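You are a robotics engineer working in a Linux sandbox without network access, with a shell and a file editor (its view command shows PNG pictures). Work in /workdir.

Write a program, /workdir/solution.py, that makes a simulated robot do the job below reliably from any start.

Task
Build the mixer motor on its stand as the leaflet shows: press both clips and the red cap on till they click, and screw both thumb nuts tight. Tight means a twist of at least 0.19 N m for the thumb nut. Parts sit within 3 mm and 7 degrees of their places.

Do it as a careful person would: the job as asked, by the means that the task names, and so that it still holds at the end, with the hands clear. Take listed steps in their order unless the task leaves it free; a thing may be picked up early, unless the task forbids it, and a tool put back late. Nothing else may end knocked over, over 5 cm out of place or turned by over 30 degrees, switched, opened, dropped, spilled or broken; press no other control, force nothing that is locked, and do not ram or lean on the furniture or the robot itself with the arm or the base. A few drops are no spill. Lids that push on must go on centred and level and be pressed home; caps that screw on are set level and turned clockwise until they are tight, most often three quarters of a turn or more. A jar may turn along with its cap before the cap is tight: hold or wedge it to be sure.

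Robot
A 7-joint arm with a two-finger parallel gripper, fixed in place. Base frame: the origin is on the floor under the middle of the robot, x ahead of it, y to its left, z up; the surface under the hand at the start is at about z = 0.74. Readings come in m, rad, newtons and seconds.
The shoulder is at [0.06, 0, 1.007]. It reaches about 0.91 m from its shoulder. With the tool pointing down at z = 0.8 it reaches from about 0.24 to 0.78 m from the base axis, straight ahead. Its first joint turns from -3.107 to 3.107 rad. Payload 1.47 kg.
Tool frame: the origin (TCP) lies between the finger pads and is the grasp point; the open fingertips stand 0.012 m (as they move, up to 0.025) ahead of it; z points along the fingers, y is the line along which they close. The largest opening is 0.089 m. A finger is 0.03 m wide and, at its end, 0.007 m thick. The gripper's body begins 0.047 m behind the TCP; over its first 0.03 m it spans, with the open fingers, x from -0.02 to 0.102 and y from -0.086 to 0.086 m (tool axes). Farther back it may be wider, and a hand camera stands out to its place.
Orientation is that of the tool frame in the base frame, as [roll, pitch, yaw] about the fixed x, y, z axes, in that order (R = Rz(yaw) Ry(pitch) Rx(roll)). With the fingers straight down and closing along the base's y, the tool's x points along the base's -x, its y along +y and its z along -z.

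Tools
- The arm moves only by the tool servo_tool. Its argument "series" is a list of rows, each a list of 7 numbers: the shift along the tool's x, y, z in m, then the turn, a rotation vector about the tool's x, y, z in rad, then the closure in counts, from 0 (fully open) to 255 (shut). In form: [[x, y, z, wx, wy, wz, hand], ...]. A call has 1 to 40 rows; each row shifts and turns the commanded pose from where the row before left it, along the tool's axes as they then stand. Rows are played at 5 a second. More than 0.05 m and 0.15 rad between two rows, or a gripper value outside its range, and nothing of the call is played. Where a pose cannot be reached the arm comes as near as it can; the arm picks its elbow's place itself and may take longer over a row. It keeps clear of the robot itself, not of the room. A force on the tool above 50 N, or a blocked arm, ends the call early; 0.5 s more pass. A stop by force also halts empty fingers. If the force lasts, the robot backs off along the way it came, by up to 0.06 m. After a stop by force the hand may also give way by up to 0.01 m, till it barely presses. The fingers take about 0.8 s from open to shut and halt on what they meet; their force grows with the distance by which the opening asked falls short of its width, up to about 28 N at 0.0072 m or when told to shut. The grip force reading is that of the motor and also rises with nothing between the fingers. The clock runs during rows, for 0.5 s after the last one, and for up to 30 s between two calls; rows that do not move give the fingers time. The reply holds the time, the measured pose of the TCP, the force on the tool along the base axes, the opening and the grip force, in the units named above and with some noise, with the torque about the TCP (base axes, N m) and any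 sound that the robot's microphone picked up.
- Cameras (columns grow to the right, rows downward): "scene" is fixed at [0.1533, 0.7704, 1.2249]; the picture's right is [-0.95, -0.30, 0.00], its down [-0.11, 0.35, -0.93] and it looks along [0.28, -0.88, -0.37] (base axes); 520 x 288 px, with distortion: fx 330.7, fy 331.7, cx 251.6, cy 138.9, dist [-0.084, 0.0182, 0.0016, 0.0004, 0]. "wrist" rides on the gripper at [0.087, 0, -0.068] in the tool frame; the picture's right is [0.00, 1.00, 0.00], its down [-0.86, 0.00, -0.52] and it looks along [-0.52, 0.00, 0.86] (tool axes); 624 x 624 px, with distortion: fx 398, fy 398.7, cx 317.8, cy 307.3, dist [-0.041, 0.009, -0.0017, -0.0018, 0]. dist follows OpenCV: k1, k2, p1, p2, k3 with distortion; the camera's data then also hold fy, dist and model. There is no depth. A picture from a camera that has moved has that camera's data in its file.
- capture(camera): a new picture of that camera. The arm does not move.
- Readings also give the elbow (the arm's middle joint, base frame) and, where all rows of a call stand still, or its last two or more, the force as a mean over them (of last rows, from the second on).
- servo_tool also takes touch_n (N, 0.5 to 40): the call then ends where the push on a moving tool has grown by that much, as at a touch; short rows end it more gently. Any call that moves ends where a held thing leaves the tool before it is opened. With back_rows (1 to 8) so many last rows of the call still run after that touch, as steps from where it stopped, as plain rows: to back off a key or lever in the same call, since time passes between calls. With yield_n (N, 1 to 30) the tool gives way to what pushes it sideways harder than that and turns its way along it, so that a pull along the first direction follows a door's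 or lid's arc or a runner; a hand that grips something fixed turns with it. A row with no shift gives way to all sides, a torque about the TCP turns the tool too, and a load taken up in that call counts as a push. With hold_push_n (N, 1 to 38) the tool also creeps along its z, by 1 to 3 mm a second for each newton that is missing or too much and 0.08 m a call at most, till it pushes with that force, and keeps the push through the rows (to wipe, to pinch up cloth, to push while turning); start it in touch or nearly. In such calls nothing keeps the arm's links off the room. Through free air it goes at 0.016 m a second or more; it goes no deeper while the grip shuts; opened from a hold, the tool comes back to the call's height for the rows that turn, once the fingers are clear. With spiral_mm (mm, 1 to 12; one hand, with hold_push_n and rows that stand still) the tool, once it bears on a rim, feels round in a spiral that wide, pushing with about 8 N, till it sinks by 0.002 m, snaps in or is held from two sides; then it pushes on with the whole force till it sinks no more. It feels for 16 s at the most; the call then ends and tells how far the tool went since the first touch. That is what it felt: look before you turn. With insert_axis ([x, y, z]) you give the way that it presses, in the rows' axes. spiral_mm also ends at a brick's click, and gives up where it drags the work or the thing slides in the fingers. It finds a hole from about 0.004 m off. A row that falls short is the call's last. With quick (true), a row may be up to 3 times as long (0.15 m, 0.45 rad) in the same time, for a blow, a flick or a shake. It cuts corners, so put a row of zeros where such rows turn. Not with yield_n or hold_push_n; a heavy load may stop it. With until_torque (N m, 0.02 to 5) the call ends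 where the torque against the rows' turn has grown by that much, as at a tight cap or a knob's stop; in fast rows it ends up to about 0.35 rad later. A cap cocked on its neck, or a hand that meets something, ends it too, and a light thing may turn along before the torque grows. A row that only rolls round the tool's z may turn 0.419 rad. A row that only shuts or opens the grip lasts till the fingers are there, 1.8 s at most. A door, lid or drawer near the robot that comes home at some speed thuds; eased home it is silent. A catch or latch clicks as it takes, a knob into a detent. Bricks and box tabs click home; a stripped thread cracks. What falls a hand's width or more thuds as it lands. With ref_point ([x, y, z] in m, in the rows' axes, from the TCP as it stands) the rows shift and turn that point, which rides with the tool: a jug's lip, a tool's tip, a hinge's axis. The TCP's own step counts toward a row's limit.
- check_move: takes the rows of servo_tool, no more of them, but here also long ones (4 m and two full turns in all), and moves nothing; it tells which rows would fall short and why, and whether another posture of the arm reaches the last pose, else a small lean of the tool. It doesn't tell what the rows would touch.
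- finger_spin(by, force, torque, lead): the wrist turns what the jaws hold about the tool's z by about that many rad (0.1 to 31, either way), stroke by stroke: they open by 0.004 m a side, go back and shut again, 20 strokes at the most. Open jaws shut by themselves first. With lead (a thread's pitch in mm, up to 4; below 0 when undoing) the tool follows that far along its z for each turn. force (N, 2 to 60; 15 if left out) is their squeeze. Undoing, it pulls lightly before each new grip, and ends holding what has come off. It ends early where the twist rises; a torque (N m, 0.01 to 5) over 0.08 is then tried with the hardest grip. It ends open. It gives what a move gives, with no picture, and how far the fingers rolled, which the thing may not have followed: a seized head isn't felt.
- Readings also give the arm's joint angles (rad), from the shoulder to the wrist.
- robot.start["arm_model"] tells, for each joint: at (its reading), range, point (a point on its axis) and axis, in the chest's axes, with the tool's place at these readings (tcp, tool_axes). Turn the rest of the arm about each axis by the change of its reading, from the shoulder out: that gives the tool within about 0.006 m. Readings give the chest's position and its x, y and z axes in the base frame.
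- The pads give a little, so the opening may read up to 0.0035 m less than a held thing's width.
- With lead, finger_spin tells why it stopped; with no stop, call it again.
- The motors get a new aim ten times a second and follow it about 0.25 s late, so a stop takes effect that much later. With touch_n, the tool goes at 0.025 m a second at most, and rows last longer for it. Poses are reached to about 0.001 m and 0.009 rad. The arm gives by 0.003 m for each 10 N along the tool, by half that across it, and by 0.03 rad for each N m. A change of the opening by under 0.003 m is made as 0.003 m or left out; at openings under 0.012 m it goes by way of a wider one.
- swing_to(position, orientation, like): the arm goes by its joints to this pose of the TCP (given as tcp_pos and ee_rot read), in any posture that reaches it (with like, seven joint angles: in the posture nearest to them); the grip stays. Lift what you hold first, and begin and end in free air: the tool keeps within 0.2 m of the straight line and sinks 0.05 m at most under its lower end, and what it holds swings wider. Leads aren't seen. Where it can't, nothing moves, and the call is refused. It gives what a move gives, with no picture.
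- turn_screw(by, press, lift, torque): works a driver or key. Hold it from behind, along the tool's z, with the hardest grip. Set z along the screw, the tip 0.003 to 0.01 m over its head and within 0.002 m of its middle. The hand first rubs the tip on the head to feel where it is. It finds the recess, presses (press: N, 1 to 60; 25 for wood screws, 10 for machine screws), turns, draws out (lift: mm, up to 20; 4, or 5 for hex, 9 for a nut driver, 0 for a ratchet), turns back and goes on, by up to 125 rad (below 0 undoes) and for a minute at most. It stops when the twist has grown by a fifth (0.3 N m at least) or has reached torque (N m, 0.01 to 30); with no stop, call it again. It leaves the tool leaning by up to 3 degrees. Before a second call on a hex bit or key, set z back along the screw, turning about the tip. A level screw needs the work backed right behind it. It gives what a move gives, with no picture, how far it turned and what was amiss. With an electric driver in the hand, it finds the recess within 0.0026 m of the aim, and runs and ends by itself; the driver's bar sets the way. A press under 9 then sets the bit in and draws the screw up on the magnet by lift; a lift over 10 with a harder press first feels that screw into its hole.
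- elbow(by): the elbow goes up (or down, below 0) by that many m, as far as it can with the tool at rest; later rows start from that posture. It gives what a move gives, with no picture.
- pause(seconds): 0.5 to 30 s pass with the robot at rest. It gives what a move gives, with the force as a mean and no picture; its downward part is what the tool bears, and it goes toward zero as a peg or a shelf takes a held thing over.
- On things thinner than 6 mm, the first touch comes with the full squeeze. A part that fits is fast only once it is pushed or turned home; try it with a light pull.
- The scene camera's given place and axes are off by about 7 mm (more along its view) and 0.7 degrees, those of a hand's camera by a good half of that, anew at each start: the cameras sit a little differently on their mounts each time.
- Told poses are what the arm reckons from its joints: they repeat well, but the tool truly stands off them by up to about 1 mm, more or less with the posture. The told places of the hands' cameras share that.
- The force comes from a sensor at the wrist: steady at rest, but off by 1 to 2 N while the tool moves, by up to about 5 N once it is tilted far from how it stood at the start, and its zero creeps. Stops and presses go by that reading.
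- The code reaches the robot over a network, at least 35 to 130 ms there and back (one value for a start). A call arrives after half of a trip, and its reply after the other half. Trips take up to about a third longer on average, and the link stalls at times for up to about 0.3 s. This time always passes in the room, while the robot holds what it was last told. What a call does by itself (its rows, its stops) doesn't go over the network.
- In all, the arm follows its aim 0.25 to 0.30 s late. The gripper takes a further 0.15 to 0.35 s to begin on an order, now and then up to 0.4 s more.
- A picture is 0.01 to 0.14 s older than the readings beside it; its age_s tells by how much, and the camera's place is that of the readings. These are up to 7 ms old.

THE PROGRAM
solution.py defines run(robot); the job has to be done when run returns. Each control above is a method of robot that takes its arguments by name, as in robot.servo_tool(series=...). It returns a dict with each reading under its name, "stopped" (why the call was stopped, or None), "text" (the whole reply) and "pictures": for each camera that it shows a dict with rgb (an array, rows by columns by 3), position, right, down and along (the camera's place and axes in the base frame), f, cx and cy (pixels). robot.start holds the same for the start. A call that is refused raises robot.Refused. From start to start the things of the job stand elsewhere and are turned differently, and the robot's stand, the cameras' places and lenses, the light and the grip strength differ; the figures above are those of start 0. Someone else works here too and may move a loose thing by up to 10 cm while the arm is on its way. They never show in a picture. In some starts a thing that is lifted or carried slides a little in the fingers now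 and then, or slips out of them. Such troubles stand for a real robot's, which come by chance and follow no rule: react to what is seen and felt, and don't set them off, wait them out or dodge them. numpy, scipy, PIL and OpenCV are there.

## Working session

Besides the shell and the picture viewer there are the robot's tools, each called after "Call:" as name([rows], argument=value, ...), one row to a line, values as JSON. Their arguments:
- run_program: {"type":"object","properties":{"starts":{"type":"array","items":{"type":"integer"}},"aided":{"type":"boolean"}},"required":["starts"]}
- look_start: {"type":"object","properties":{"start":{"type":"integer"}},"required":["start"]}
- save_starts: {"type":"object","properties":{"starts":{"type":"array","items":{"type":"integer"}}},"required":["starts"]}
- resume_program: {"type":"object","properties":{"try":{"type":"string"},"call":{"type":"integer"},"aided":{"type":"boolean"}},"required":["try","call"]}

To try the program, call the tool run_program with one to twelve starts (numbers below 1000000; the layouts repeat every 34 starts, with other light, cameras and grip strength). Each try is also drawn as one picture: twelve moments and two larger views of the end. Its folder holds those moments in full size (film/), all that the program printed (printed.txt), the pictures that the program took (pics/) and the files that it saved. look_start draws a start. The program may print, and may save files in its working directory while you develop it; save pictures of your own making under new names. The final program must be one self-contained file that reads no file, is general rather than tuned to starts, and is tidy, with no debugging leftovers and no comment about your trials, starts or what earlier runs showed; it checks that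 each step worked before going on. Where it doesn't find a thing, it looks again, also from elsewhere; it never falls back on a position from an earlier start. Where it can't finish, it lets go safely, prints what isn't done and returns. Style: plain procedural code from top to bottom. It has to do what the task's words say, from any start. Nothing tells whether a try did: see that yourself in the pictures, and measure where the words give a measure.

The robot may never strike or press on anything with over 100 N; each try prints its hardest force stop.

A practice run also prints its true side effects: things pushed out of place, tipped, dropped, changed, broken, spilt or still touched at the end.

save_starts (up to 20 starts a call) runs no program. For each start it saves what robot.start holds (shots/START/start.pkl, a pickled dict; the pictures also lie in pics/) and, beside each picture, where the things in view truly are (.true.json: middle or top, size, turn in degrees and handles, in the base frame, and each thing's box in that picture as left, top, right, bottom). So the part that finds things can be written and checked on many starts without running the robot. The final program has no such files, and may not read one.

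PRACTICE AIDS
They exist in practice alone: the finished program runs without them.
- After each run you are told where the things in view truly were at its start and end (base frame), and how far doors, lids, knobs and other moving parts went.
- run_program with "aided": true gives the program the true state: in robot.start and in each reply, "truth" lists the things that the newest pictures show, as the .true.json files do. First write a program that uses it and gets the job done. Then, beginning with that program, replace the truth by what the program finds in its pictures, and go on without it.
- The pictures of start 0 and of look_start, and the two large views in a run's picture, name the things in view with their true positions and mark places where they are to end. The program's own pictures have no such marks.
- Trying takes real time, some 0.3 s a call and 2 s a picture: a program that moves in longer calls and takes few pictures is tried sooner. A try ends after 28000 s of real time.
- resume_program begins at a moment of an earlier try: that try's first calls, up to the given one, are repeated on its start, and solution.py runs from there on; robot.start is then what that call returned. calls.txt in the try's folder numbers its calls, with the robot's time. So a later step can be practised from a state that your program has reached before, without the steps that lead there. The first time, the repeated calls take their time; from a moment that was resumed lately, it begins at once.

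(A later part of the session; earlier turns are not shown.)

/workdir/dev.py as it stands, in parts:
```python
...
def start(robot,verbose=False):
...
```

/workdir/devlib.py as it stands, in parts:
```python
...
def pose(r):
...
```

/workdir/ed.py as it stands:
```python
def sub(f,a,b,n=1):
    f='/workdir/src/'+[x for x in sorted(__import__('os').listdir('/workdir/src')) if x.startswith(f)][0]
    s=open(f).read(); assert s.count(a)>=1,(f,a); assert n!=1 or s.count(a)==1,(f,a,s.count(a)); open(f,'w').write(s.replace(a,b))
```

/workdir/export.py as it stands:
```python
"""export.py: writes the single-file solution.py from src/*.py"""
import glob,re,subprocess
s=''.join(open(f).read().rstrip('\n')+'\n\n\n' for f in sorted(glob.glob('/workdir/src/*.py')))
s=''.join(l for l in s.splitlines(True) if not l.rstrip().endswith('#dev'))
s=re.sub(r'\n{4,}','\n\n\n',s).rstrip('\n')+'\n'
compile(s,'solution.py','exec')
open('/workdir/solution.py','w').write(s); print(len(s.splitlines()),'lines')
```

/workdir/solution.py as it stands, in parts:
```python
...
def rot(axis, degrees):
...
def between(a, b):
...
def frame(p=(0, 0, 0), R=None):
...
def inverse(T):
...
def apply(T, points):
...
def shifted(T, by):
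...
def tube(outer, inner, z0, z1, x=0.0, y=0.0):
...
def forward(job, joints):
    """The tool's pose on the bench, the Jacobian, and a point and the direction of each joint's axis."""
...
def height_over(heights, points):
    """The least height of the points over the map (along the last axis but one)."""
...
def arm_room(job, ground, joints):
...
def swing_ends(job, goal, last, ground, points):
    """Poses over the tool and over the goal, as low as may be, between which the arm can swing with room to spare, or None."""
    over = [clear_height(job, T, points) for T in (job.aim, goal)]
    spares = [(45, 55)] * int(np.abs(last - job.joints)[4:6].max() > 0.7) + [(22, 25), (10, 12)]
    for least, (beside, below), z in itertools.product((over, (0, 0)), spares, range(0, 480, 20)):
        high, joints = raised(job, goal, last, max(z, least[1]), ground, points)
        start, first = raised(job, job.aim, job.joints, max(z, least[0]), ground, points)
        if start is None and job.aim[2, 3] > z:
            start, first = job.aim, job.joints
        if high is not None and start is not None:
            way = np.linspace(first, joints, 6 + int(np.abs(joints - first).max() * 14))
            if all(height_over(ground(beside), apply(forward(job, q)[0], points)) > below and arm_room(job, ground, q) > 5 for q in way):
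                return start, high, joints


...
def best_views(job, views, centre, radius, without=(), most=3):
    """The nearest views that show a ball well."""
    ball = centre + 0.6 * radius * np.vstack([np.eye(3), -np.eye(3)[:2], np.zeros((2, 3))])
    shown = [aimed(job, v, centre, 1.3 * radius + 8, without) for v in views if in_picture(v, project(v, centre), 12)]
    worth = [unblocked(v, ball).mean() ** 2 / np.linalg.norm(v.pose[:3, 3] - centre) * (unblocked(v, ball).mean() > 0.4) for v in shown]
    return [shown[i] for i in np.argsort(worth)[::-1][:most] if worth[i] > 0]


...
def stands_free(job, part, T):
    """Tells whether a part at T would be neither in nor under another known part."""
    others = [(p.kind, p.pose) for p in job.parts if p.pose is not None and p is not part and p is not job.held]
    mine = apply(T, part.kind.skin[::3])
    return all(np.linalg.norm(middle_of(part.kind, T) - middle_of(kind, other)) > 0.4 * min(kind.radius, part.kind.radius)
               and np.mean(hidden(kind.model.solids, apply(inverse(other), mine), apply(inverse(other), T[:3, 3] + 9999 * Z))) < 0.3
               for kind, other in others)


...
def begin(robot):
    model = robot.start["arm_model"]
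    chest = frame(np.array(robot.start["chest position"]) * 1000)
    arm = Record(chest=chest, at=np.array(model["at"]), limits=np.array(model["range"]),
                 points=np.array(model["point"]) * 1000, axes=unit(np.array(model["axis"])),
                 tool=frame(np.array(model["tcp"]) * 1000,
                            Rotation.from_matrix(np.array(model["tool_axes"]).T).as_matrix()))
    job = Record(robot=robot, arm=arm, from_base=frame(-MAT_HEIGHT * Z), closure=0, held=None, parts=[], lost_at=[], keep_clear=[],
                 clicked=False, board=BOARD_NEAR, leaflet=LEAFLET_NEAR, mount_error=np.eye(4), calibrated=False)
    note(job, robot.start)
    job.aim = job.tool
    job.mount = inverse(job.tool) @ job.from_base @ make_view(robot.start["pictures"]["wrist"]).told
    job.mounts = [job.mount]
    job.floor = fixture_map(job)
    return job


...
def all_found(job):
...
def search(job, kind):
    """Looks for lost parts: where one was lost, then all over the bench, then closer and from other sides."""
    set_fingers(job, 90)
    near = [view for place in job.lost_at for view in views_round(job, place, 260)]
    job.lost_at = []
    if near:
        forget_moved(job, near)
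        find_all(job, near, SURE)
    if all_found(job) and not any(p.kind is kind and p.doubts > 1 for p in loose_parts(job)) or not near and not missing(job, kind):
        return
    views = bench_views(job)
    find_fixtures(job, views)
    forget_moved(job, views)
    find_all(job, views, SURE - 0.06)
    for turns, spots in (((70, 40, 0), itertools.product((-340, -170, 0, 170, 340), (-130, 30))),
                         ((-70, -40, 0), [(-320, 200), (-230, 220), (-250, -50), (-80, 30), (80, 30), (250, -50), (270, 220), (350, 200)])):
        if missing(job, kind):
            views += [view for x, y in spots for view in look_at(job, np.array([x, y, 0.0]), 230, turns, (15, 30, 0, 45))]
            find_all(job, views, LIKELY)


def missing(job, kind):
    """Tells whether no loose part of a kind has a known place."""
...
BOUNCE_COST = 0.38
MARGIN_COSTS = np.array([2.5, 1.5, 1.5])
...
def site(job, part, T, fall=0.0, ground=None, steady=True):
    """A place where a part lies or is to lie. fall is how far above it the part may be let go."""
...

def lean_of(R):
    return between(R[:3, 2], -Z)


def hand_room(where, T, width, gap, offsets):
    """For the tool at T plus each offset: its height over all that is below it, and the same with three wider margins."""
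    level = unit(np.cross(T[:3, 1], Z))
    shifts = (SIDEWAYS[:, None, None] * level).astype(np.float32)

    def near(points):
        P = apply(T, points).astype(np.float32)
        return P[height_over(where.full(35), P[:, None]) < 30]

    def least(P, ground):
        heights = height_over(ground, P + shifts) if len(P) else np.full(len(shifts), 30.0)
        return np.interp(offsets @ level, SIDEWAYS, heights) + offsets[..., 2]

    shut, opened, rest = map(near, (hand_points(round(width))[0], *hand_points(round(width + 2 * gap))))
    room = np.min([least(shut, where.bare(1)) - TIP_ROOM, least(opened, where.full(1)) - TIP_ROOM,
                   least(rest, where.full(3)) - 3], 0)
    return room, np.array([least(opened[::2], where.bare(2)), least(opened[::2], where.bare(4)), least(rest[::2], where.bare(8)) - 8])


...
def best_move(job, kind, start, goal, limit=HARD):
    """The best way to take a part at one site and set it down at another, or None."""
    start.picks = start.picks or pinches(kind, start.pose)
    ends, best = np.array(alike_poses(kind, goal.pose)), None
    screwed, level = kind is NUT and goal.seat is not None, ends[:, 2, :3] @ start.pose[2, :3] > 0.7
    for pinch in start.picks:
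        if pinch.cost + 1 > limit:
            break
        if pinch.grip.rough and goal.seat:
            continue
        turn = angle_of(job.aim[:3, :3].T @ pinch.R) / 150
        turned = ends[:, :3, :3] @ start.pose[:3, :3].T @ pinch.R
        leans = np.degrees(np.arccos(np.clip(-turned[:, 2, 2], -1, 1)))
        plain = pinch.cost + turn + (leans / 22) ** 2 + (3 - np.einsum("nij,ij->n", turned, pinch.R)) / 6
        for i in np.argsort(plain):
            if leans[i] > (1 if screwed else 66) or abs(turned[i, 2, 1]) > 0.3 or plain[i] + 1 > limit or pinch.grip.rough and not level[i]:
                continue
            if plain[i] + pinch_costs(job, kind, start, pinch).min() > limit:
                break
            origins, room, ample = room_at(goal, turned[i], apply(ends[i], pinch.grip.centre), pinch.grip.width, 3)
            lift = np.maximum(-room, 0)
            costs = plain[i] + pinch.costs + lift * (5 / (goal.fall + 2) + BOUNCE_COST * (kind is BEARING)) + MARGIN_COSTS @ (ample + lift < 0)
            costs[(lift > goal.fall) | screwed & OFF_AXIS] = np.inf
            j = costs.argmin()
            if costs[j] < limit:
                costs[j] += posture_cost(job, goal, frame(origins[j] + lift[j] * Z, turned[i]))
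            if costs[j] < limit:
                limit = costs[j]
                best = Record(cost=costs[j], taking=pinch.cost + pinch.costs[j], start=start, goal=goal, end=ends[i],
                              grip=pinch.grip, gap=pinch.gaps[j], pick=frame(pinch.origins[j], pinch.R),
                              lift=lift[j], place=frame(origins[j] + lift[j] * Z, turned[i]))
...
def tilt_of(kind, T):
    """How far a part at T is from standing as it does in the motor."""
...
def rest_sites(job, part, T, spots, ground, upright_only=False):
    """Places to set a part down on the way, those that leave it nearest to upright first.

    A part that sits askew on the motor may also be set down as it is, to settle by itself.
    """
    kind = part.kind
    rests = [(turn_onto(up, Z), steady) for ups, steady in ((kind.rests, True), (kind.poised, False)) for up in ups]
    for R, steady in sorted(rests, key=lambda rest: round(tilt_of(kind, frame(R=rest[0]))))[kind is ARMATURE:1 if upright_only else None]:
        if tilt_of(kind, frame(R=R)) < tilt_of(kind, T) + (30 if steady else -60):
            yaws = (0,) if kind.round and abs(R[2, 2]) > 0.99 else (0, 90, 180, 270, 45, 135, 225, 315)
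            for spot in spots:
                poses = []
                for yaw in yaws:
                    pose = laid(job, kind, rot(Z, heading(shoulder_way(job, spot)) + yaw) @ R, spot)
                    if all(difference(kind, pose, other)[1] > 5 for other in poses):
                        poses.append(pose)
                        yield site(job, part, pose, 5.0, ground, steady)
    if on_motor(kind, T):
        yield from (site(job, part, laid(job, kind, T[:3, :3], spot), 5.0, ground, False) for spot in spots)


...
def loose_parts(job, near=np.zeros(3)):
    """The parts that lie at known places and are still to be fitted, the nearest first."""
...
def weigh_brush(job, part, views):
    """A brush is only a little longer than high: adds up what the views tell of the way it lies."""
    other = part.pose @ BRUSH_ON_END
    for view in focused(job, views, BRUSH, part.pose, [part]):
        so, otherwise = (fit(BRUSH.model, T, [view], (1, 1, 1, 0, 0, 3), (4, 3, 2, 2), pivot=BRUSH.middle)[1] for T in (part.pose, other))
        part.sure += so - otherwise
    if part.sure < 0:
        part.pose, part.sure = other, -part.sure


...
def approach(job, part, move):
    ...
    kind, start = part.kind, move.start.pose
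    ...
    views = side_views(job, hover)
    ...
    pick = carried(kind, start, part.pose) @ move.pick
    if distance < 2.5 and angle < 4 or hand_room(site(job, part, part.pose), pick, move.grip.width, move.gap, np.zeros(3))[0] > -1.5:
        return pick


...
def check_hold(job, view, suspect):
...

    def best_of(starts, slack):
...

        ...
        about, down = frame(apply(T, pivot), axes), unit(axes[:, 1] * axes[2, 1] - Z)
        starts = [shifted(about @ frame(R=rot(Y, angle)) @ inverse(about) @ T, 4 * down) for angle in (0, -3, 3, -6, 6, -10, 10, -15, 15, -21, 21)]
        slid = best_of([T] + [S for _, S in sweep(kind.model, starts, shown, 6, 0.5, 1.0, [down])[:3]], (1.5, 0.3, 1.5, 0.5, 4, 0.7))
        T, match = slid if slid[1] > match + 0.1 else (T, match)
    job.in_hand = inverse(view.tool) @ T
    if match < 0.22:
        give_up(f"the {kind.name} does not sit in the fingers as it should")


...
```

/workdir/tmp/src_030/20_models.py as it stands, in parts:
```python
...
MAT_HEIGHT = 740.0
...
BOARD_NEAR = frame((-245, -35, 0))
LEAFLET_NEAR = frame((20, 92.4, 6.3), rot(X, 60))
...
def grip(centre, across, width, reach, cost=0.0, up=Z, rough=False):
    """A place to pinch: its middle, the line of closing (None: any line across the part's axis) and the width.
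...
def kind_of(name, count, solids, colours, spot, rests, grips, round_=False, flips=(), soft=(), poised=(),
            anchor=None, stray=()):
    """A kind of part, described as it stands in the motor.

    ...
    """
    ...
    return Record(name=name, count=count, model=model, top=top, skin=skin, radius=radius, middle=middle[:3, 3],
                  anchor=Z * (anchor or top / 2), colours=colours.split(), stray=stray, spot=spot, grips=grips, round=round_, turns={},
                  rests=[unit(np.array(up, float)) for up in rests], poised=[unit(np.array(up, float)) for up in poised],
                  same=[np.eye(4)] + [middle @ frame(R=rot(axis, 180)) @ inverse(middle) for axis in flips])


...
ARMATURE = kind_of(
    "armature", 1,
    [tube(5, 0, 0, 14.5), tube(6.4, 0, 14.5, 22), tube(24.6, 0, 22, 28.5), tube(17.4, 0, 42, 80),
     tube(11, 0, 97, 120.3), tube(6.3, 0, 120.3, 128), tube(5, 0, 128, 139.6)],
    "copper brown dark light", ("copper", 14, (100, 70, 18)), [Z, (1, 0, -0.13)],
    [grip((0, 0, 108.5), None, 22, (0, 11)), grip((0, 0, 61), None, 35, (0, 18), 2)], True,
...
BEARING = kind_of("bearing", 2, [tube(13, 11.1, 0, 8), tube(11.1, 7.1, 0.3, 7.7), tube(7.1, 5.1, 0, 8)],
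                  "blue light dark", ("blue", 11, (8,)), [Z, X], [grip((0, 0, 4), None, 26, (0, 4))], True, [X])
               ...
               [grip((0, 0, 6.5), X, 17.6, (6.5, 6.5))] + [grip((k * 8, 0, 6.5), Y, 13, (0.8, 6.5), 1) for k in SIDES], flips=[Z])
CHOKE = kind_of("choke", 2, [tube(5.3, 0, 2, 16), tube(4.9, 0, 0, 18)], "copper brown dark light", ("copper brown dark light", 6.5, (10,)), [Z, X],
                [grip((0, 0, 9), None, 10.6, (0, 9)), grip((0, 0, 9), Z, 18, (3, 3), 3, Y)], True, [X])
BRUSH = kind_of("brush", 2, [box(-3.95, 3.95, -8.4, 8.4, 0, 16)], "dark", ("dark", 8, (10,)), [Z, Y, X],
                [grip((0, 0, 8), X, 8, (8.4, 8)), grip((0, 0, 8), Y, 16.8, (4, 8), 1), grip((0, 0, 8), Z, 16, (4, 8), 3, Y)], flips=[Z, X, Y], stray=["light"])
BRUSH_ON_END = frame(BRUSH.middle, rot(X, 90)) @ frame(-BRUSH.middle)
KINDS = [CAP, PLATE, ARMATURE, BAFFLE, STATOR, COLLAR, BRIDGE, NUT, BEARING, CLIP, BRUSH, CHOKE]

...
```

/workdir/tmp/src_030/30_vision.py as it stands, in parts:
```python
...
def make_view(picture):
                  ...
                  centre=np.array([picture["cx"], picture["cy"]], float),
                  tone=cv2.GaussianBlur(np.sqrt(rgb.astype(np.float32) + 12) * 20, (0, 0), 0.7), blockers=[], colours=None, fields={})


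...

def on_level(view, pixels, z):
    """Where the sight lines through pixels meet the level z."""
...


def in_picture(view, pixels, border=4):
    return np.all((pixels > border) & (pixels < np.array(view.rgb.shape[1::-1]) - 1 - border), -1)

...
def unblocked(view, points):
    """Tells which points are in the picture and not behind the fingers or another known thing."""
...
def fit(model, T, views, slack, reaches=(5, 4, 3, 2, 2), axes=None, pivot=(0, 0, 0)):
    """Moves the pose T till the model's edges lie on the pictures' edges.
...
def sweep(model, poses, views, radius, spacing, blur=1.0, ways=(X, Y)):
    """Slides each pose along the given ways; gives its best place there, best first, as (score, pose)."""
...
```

```bash
cd /workdir && cp -r src tmp/src_031b && python - <<'E'
from ed import sub
import re
# unused helpers
s=open('src/30_vision.py').read()
a=s.index('def on_level'); b=s.index('def in_picture')
open('tmp/on_level.py','w').write(s[a:b])
open('src/30_vision.py','w').write(s[:a]+s[b:])
sub('60','''def lean_of(R):
    return between(R[:3, 2], -Z)
''','''def lean_of(R):  #dev
    return between(R[:3, 2], -Z)  #dev
''')
sub('20','''                  anchor=Z * (anchor or top / 2), colours=colours.split(), stray=stray, spot=spot, grips=grips, round=round_, turns={},
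''','''                  anchor=Z * (anchor or top / 2), colours=colours.split(), stray=stray, spot=spot,
                  grips=grips, round=round_, turns={},
''')
sub('20','''CHOKE = kind_of("choke", 2, [tube(5.3, 0, 2, 16), tube(4.9, 0, 0, 18)], "copper brown dark light", ("copper brown dark light", 6.5, (10,)), [Z, X],
''','''CHOKE = kind_of("choke", 2, [tube(5.3, 0, 2, 16), tube(4.9, 0, 0, 18)],
                "copper brown dark light", ("copper brown dark light", 6.5, (10,)), [Z, X],
''')
sub('20','''                [grip((0, 0, 8), X, 8, (8.4, 8)), grip((0, 0, 8), Y, 16.8, (4, 8), 1), grip((0, 0, 8), Z, 16, (4, 8), 3, Y)], flips=[Z, X, Y], stray=["light"])
''','''                [grip((0, 0, 8), X, 8, (8.4, 8)), grip((0, 0, 8), Y, 16.8, (4, 8), 1), grip((0, 0, 8), Z, 16, (4, 8), 3, Y)],
                flips=[Z, X, Y], stray=["light"])
''')
sub('30','''(0, 0), 0.7), blockers=[], colours=None, fields={})''','''(0, 0), 0.7),
                  blockers=[], colours=None, fields={})''')
sub('40','''            if all(height_over(ground(beside), apply(forward(job, q)[0], points)) > below and arm_room(job, ground, q) > 5 for q in way):
''','''            if all(height_over(ground(beside), apply(forward(job, q)[0], points)) > below and arm_room(job, ground, q) > 5
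                   for q in way):
''')
sub('45','''    worth = [unblocked(v, ball).mean() ** 2 / np.linalg.norm(v.pose[:3, 3] - centre) * (unblocked(v, ball).mean() > 0.4) for v in shown]
''','''    shares = [unblocked(v, ball).mean() for v in shown]
    worth = [share ** 2 / np.linalg.norm(v.pose[:3, 3] - centre) * (share > 0.4) for v, share in zip(shown, shares)]
''')
sub('45','''    mine = apply(T, part.kind.skin[::3])
''','''    mine, sky = apply(T, part.kind.skin[::3]), T[:3, 3] + 9999 * Z
''')
sub('45','''apply(inverse(other), T[:3, 3] + 9999 * Z))) < 0.3''','''apply(inverse(other), sky))) < 0.3''')
sub('50','''    job = Record(robot=robot, arm=arm, from_base=frame(-MAT_HEIGHT * Z), closure=0, held=None, parts=[], lost_at=[], keep_clear=[],
                 clicked=False, board=BOARD_NEAR, leaflet=LEAFLET_NEAR, mount_error=np.eye(4), calibrated=False)
''','''    job = Record(robot=robot, arm=arm, from_base=frame(-MAT_HEIGHT * Z), closure=0, held=None, clicked=False,
                 parts=[], lost_at=[], keep_clear=[], board=BOARD_NEAR, leaflet=LEAFLET_NEAR,
                 mount_error=np.eye(4), calibrated=False)
''')
sub('50','''    if all_found(job) and not any(p.kind is kind and p.doubts > 1 for p in loose_parts(job)) or not near and not missing(job, kind):
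        return
''','''    in_doubt = any(part.kind is kind and part.doubts > 1 for part in loose_parts(job))
    if all_found(job) and not in_doubt or not near and not missing(job, kind):
        return
''')
sub('50','''    for turns, spots in (((70, 40, 0), itertools.product((-340, -170, 0, 170, 340), (-130, 30))),
                         ((-70, -40, 0), [(-320, 200), (-230, 220), (-250, -50), (-80, 30), (80, 30), (250, -50), (270, 220), (350, 200)])):
''','''    grid = itertools.product((-340, -170, 0, 170, 340), (-130, 30))
    corners = [(-320, 200), (-230, 220), (-250, -50), (-80, 30), (80, 30), (250, -50), (270, 220), (350, 200)]
    for turns, spots in (((70, 40, 0), grid), ((-70, -40, 0), corners)):
''')
sub('60','''    return room, np.array([least(opened[::2], where.bare(2)), least(opened[::2], where.bare(4)), least(rest[::2], where.bare(8)) - 8])
''','''    ample = [least(opened[::2], where.bare(2)), least(opened[::2], where.bare(4)), least(rest[::2], where.bare(8)) - 8]
    return room, np.array(ample)
''')
sub('60','''            if leans[i] > (1 if screwed else 66) or abs(turned[i, 2, 1]) > 0.3 or plain[i] + 1 > limit or pinch.grip.rough and not level[i]:
                continue
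''','''            awkward = leans[i] > (1 if screwed else 66) or abs(turned[i, 2, 1]) > 0.3 or pinch.grip.rough and not level[i]
            if awkward or plain[i] + 1 > limit:
                continue
''')
sub('60','''            costs = plain[i] + pinch.costs + lift * (5 / (goal.fall + 2) + BOUNCE_COST * (kind is BEARING)) + MARGIN_COSTS @ (ample + lift < 0)
''','''            costs = plain[i] + pinch.costs + lift * fall_cost + MARGIN_COSTS @ (ample + lift < 0)
''')
sub('60','''ends[:, 2, :3] @ start.pose[2, :3] > 0.7
''','''ends[:, 2, :3] @ start.pose[2, :3] > 0.7
    fall_cost = 5 / (goal.fall + 2) + BOUNCE_COST * (kind is BEARING)
''')
sub('60','''    for R, steady in sorted(rests, key=lambda rest: round(tilt_of(kind, frame(R=rest[0]))))[kind is ARMATURE:1 if upright_only else None]:
''','''    rests.sort(key=lambda rest: round(tilt_of(kind, frame(R=rest[0]))))
    for R, steady in rests[kind is ARMATURE:1 if upright_only else None]:
''')
sub('70','''        so, otherwise = (fit(BRUSH.model, T, [view], (1, 1, 1, 0, 0, 3), (4, 3, 2, 2), pivot=BRUSH.middle)[1] for T in (part.pose, other))
''','''        so, otherwise = (fit(BRUSH.model, T, [view], (1, 1, 1, 0, 0, 3), (4, 3, 2, 2), pivot=BRUSH.middle)[1]
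                         for T in (part.pose, other))
''')
sub('70','''    if distance < 2.5 and angle < 4 or hand_room(site(job, part, part.pose), pick, move.grip.width, move.gap, np.zeros(3))[0] > -1.5:
        return pick
''','''    as_planned = distance < 2.5 and angle < 4
    if as_planned or hand_room(site(job, part, part.pose), pick, move.grip.width, move.gap, np.zeros(3))[0] > -1.5:
        return pick
''')
sub('70','''        starts = [shifted(about @ frame(R=rot(Y, angle)) @ inverse(about) @ T, 4 * down) for angle in (0, -3, 3, -6, 6, -10, 10, -15, 15, -21, 21)]
        slid = best_of([T] + [S for _, S in sweep(kind.model, starts, shown, 6, 0.5, 1.0, [down])[:3]], (1.5, 0.3, 1.5, 0.5, 4, 0.7))
''','''        starts = [shifted(about @ frame(R=rot(Y, angle)) @ inverse(about) @ T, 4 * down)
                  for angle in (0, -3, 3, -6, 6, -10, 10, -15, 15, -21, 21)]
        starts = [T] + [S for _, S in sweep(kind.model, starts, shown, 6, 0.5, 1.0, [down])[:3]]
        slid = best_of(starts, (1.5, 0.3, 1.5, 0.5, 4, 0.7))
''')
E
./mk.sh && python export.py && python lint.py 130 && sed -n 1,30p solution.py && cat src/20_models.py | sed -n 88,170p
```

```text
2115 lines
2116 lines
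"""Builds the mixer motor on its stand. Lengths are in millimetres, angles in degrees."""
import functools
import itertools
from types import SimpleNamespace as Record

import cv2
import numpy as np
from scipy.optimize import least_squares
from scipy.spatial.transform import Rotation

# ---------------------------------------------------------------- poses and solids

X, Y, Z = np.eye(3)
DOWN = np.diag([-1.0, 1.0, -1.0])


def unit(v):
    return v / np.maximum(np.linalg.norm(v, axis=-1, keepdims=True), 1e-12)


def rot(axis, degrees):
    return cv2.Rodrigues(unit(np.asarray(axis, float)) * np.radians(degrees))[0]


def rotvec(R):
    return Rotation.from_matrix(R).as_rotvec()


def angle_of(R):
    return np.degrees(np.arccos(np.clip((np.trace(R[:3, :3]) - 1) / 2, -1, 1)))
                  same=[np.eye(4)] + [middle @ frame(R=rot(axis, 180)) @ inverse(middle) for axis in flips])


RING_RESTS = [Z, (0.59, 0.81, 0), (0.31, 0.95, 0), Y]
CAP = kind_of("red cap", 1, [tube(20, 17.6, 0, 11), tube(20, 0, 11, 13)], "red", ("red", 19, (10,)), [Z, -Z, X],
              [grip((0, 0, 6.5), None, 40, (0, 6))], True)
PLATE = kind_of(
    "brush plate", 1,
    [tube(29.4, 12.4, 0, 4)] + ears(0, 4) + [s for k in SIDES for s in (
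        tube(7.5, 5.9, 4, 10.5, k * 21.5), box(-8, 8, k * 27, k * 32.4, 0, 4), box(-5.2, 5.2, k * 30.3, k * 31.5, 4, 11.5),
        box(-6.3, -5.2, k * 12.7, k * 31.5, 4, 11.5), box(5.2, 6.3, k * 12.7, k * 31.5, 4, 11.5))],
    "brown copper brass", ("brown", 28, (4,)), [Z, -Z],
    [grip((0, 0, 7.8), Y, 64.8, (6, 3.7))] + [grip((0, k * 22, 7.8), X, 12.6, (9, 3.7), 2) for k in SIDES]
    + [grip((k * 21.5, 0, 7.2), rot(Z, a) @ Y, 15, (0, 3.2), 2) for k in SIDES for a in (0, -30, 30)],
    flips=[Z], poised=[(1, 0, 0.27)])
BAFFLE = kind_of("air baffle", 1, [tube(29.5, 26.7, 0, 30)] + ears(0, 30), "dark", ("dark", 32, (20,)), RING_RESTS,
                 ring_grips(30, 15, 26), flips=[Z, X, Y])
STATOR = kind_of("stator", 1, [tube(29.4, 19, 9, 45)] + ears(9, 45), "copper dark light", ("dark light copper", 30, (40,)),
                 RING_RESTS, ring_grips(54, 18, 19)[:9], flips=[Z, X, Y],
                 soft=[tube(4, 0, 0, 54, *(rot(Z, a) @ Y * 22 * k)[:2]) for k in SIDES for a in (-45, -22, 0, 22, 45)])
ARMATURE = kind_of(
    "armature", 1,
    [tube(5, 0, 0, 14.5), tube(6.4, 0, 14.5, 22), tube(24.6, 0, 22, 28.5), tube(17.4, 0, 42, 80),
     tube(11, 0, 97, 120.3), tube(6.3, 0, 120.3, 128), tube(5, 0, 128, 139.6)],
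    "copper brown dark light", ("copper", 14, (100, 70, 18)), [Z, (1, 0, -0.13)],
    [grip((0, 0, 108.5), None, 22, (0, 11)), grip((0, 0, 61), None, 35, (0, 18), 2)], True,
    soft=[tube(14, 0, 28.5, 42), tube(15.5, 0, 80, 89), tube(10, 0, 89, 97)], anchor=100)
COLLAR = kind_of("collar", 1, [tube(29.6, 26, 0, 18)] + ears(0, 18), "light", ("light", 32, (14,)), RING_RESTS,
                 ring_grips(18, 9, 26), flips=[Z, X, Y], stray=["dark"])
BRIDGE = kind_of(
    "bridge", 1,
    [tube(17, 14, 22, 33), tube(14, 7, 22, 27.5)]
    + [s for k in SIDES for s in (tube(7, 3.3, 0, 27, k * STUD), box(k * 15, k * 33.5, -5.9, 5.9, 22, 27))],
    "light", ("light", 18, (28, 8)), [Z, -Z, (0, 1, 0.45)],
    [grip((0, 0, 27.5), rot(Z, a) @ Y, 34, (0, 5.5), abs(a) / 20) for a in (0, -22, 22, -33, 33, -45, 45, -53, 53, -62, 62)]
    + [grip((k * STUD, 0, 13.5), rot(Z, a) @ Y, 14, (0, 13), 5) for k in SIDES for a in (0, -30, 30, -60, 60)]
    + [grip((0, 0, 30.5), X, 34, (0, 2.5), 5)] + [grip((k * STUD, 0, 9), X, 14, (0, 9), 5) for k in SIDES],
    flips=[Z], poised=[(0, 1, 0.15)], anchor=25, stray=["dark"])
NUT = kind_of("thumb nut", 2, [tube(12.7, 3.2, 17, 28), tube(6, 3.2, 0, 17)], "brass light", ("brass", 12, (22, 8)),
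              [Z, -Z, X, (1, 0, 0.39)], [grip((0, 0, 22.5), None, 25.4, (0, 5.5)), grip((0, 0, 8), None, 12, (0, 8), 1)], True)
BEARING = kind_of("bearing", 2, [tube(13, 11.1, 0, 8), tube(11.1, 7.1, 0.3, 7.7), tube(7.1, 5.1, 0, 8)],
                  "blue light dark", ("blue", 11, (8,)), [Z, X], [grip((0, 0, 4), None, 26, (0, 4))], True, [X])
CLIP = kind_of("clip", 2, [box(-8.8, 8.8, -6.5, 6.5, 11.3, 13)] + [box(k * 7.1, k * 8.8, -6.5, 6.5, 0, 11.3) for k in SIDES],
               "blue", ("blue", 9, (9,)), [Z, -Z, X, Y],
               [grip((0, 0, 6.5), X, 17.6, (6.5, 6.5))] + [grip((k * 8, 0, 6.5), Y, 13, (0.8, 6.5), 1) for k in SIDES], flips=[Z])
CHOKE = kind_of("choke", 2, [tube(5.3, 0, 2, 16), tube(4.9, 0, 0, 18)],
                "copper brown dark light", ("copper brown dark light", 6.5, (10,)), [Z, X],
                [grip((0, 0, 9), None, 10.6, (0, 9)), grip((0, 0, 9), Z, 18, (3, 3), 3, Y)], True, [X])
BRUSH = kind_of("brush", 2, [box(-3.95, 3.95, -8.4, 8.4, 0, 16)], "dark", ("dark", 8, (10,)), [Z, Y, X],
                [grip((0, 0, 8), X, 8, (8.4, 8)), grip((0, 0, 8), Y, 16.8, (4, 8), 1), grip((0, 0, 8), Z, 16, (4, 8), 3, Y)],
                flips=[Z, X, Y], stray=["light"])
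BRUSH_ON_END = frame(BRUSH.middle, rot(X, 90)) @ frame(-BRUSH.middle)
KINDS = [CAP, PLATE, ARMATURE, BAFFLE, STATOR, COLLAR, BRIDGE, NUT, BEARING, CLIP, BRUSH, CHOKE]


def seat_for(kind, x, y, z, fall, host=None):
    """Where a part belongs, how far above that it may be let go, and the kind of part that takes it (None: the stand)."""
    return Record(kind=kind, pose=frame((x, y, z)), fall=fall, host=host)


SEATS = ([seat_for(BEARING, 0, 0, 16, 32), seat_for(ARMATURE, 0, 0, 7, 1, BEARING), seat_for(BAFFLE, 0, 0, 22, 48),
          seat_for(STATOR, 0, 0, 43, 16), seat_for(COLLAR, 0, 0, 88, 4), seat_for(PLATE, 0, 0, 106, 3)]
         + [seat_for(CHOKE, k * 21.5, 0, 110, 2, PLATE) for k in SIDES]
         + [seat_for(BRUSH, 0, k * 20.5, 110, 2, PLATE) for k in SIDES]
         + [seat_for(CLIP, 0, k * 21.2, 116, 2, PLATE) for k in SIDES]
         + [seat_for(BRIDGE, 0, 0, 110, 3), seat_for(BEARING, 0, 0, 137.5, 4, BRIDGE), seat_for(CAP, 0, 0, 138.5, 2, BRIDGE)]
         + [seat_for(NUT, k * STUD, 0, 137.5, 1) for k in SIDES])


def middle_of(kind, T):
    return apply(T, kind.middle)


def difference(kind, A, B):
    """The distance and the angle between two poses of a part, not counting turns that leave it the same."""
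    turns = [(inverse(A) @ B @ S)[:3, :3] for S in kind.same]
    angle = min(between(Z, R[:, 2]) if kind.round else angle_of(R) for R in turns)
    return np.linalg.norm(middle_of(kind, A) - middle_of(kind, B)), angle
```

```bash
cd /workdir && cp solution.py tmp/solution_032.py
```

```text
(no output)
```

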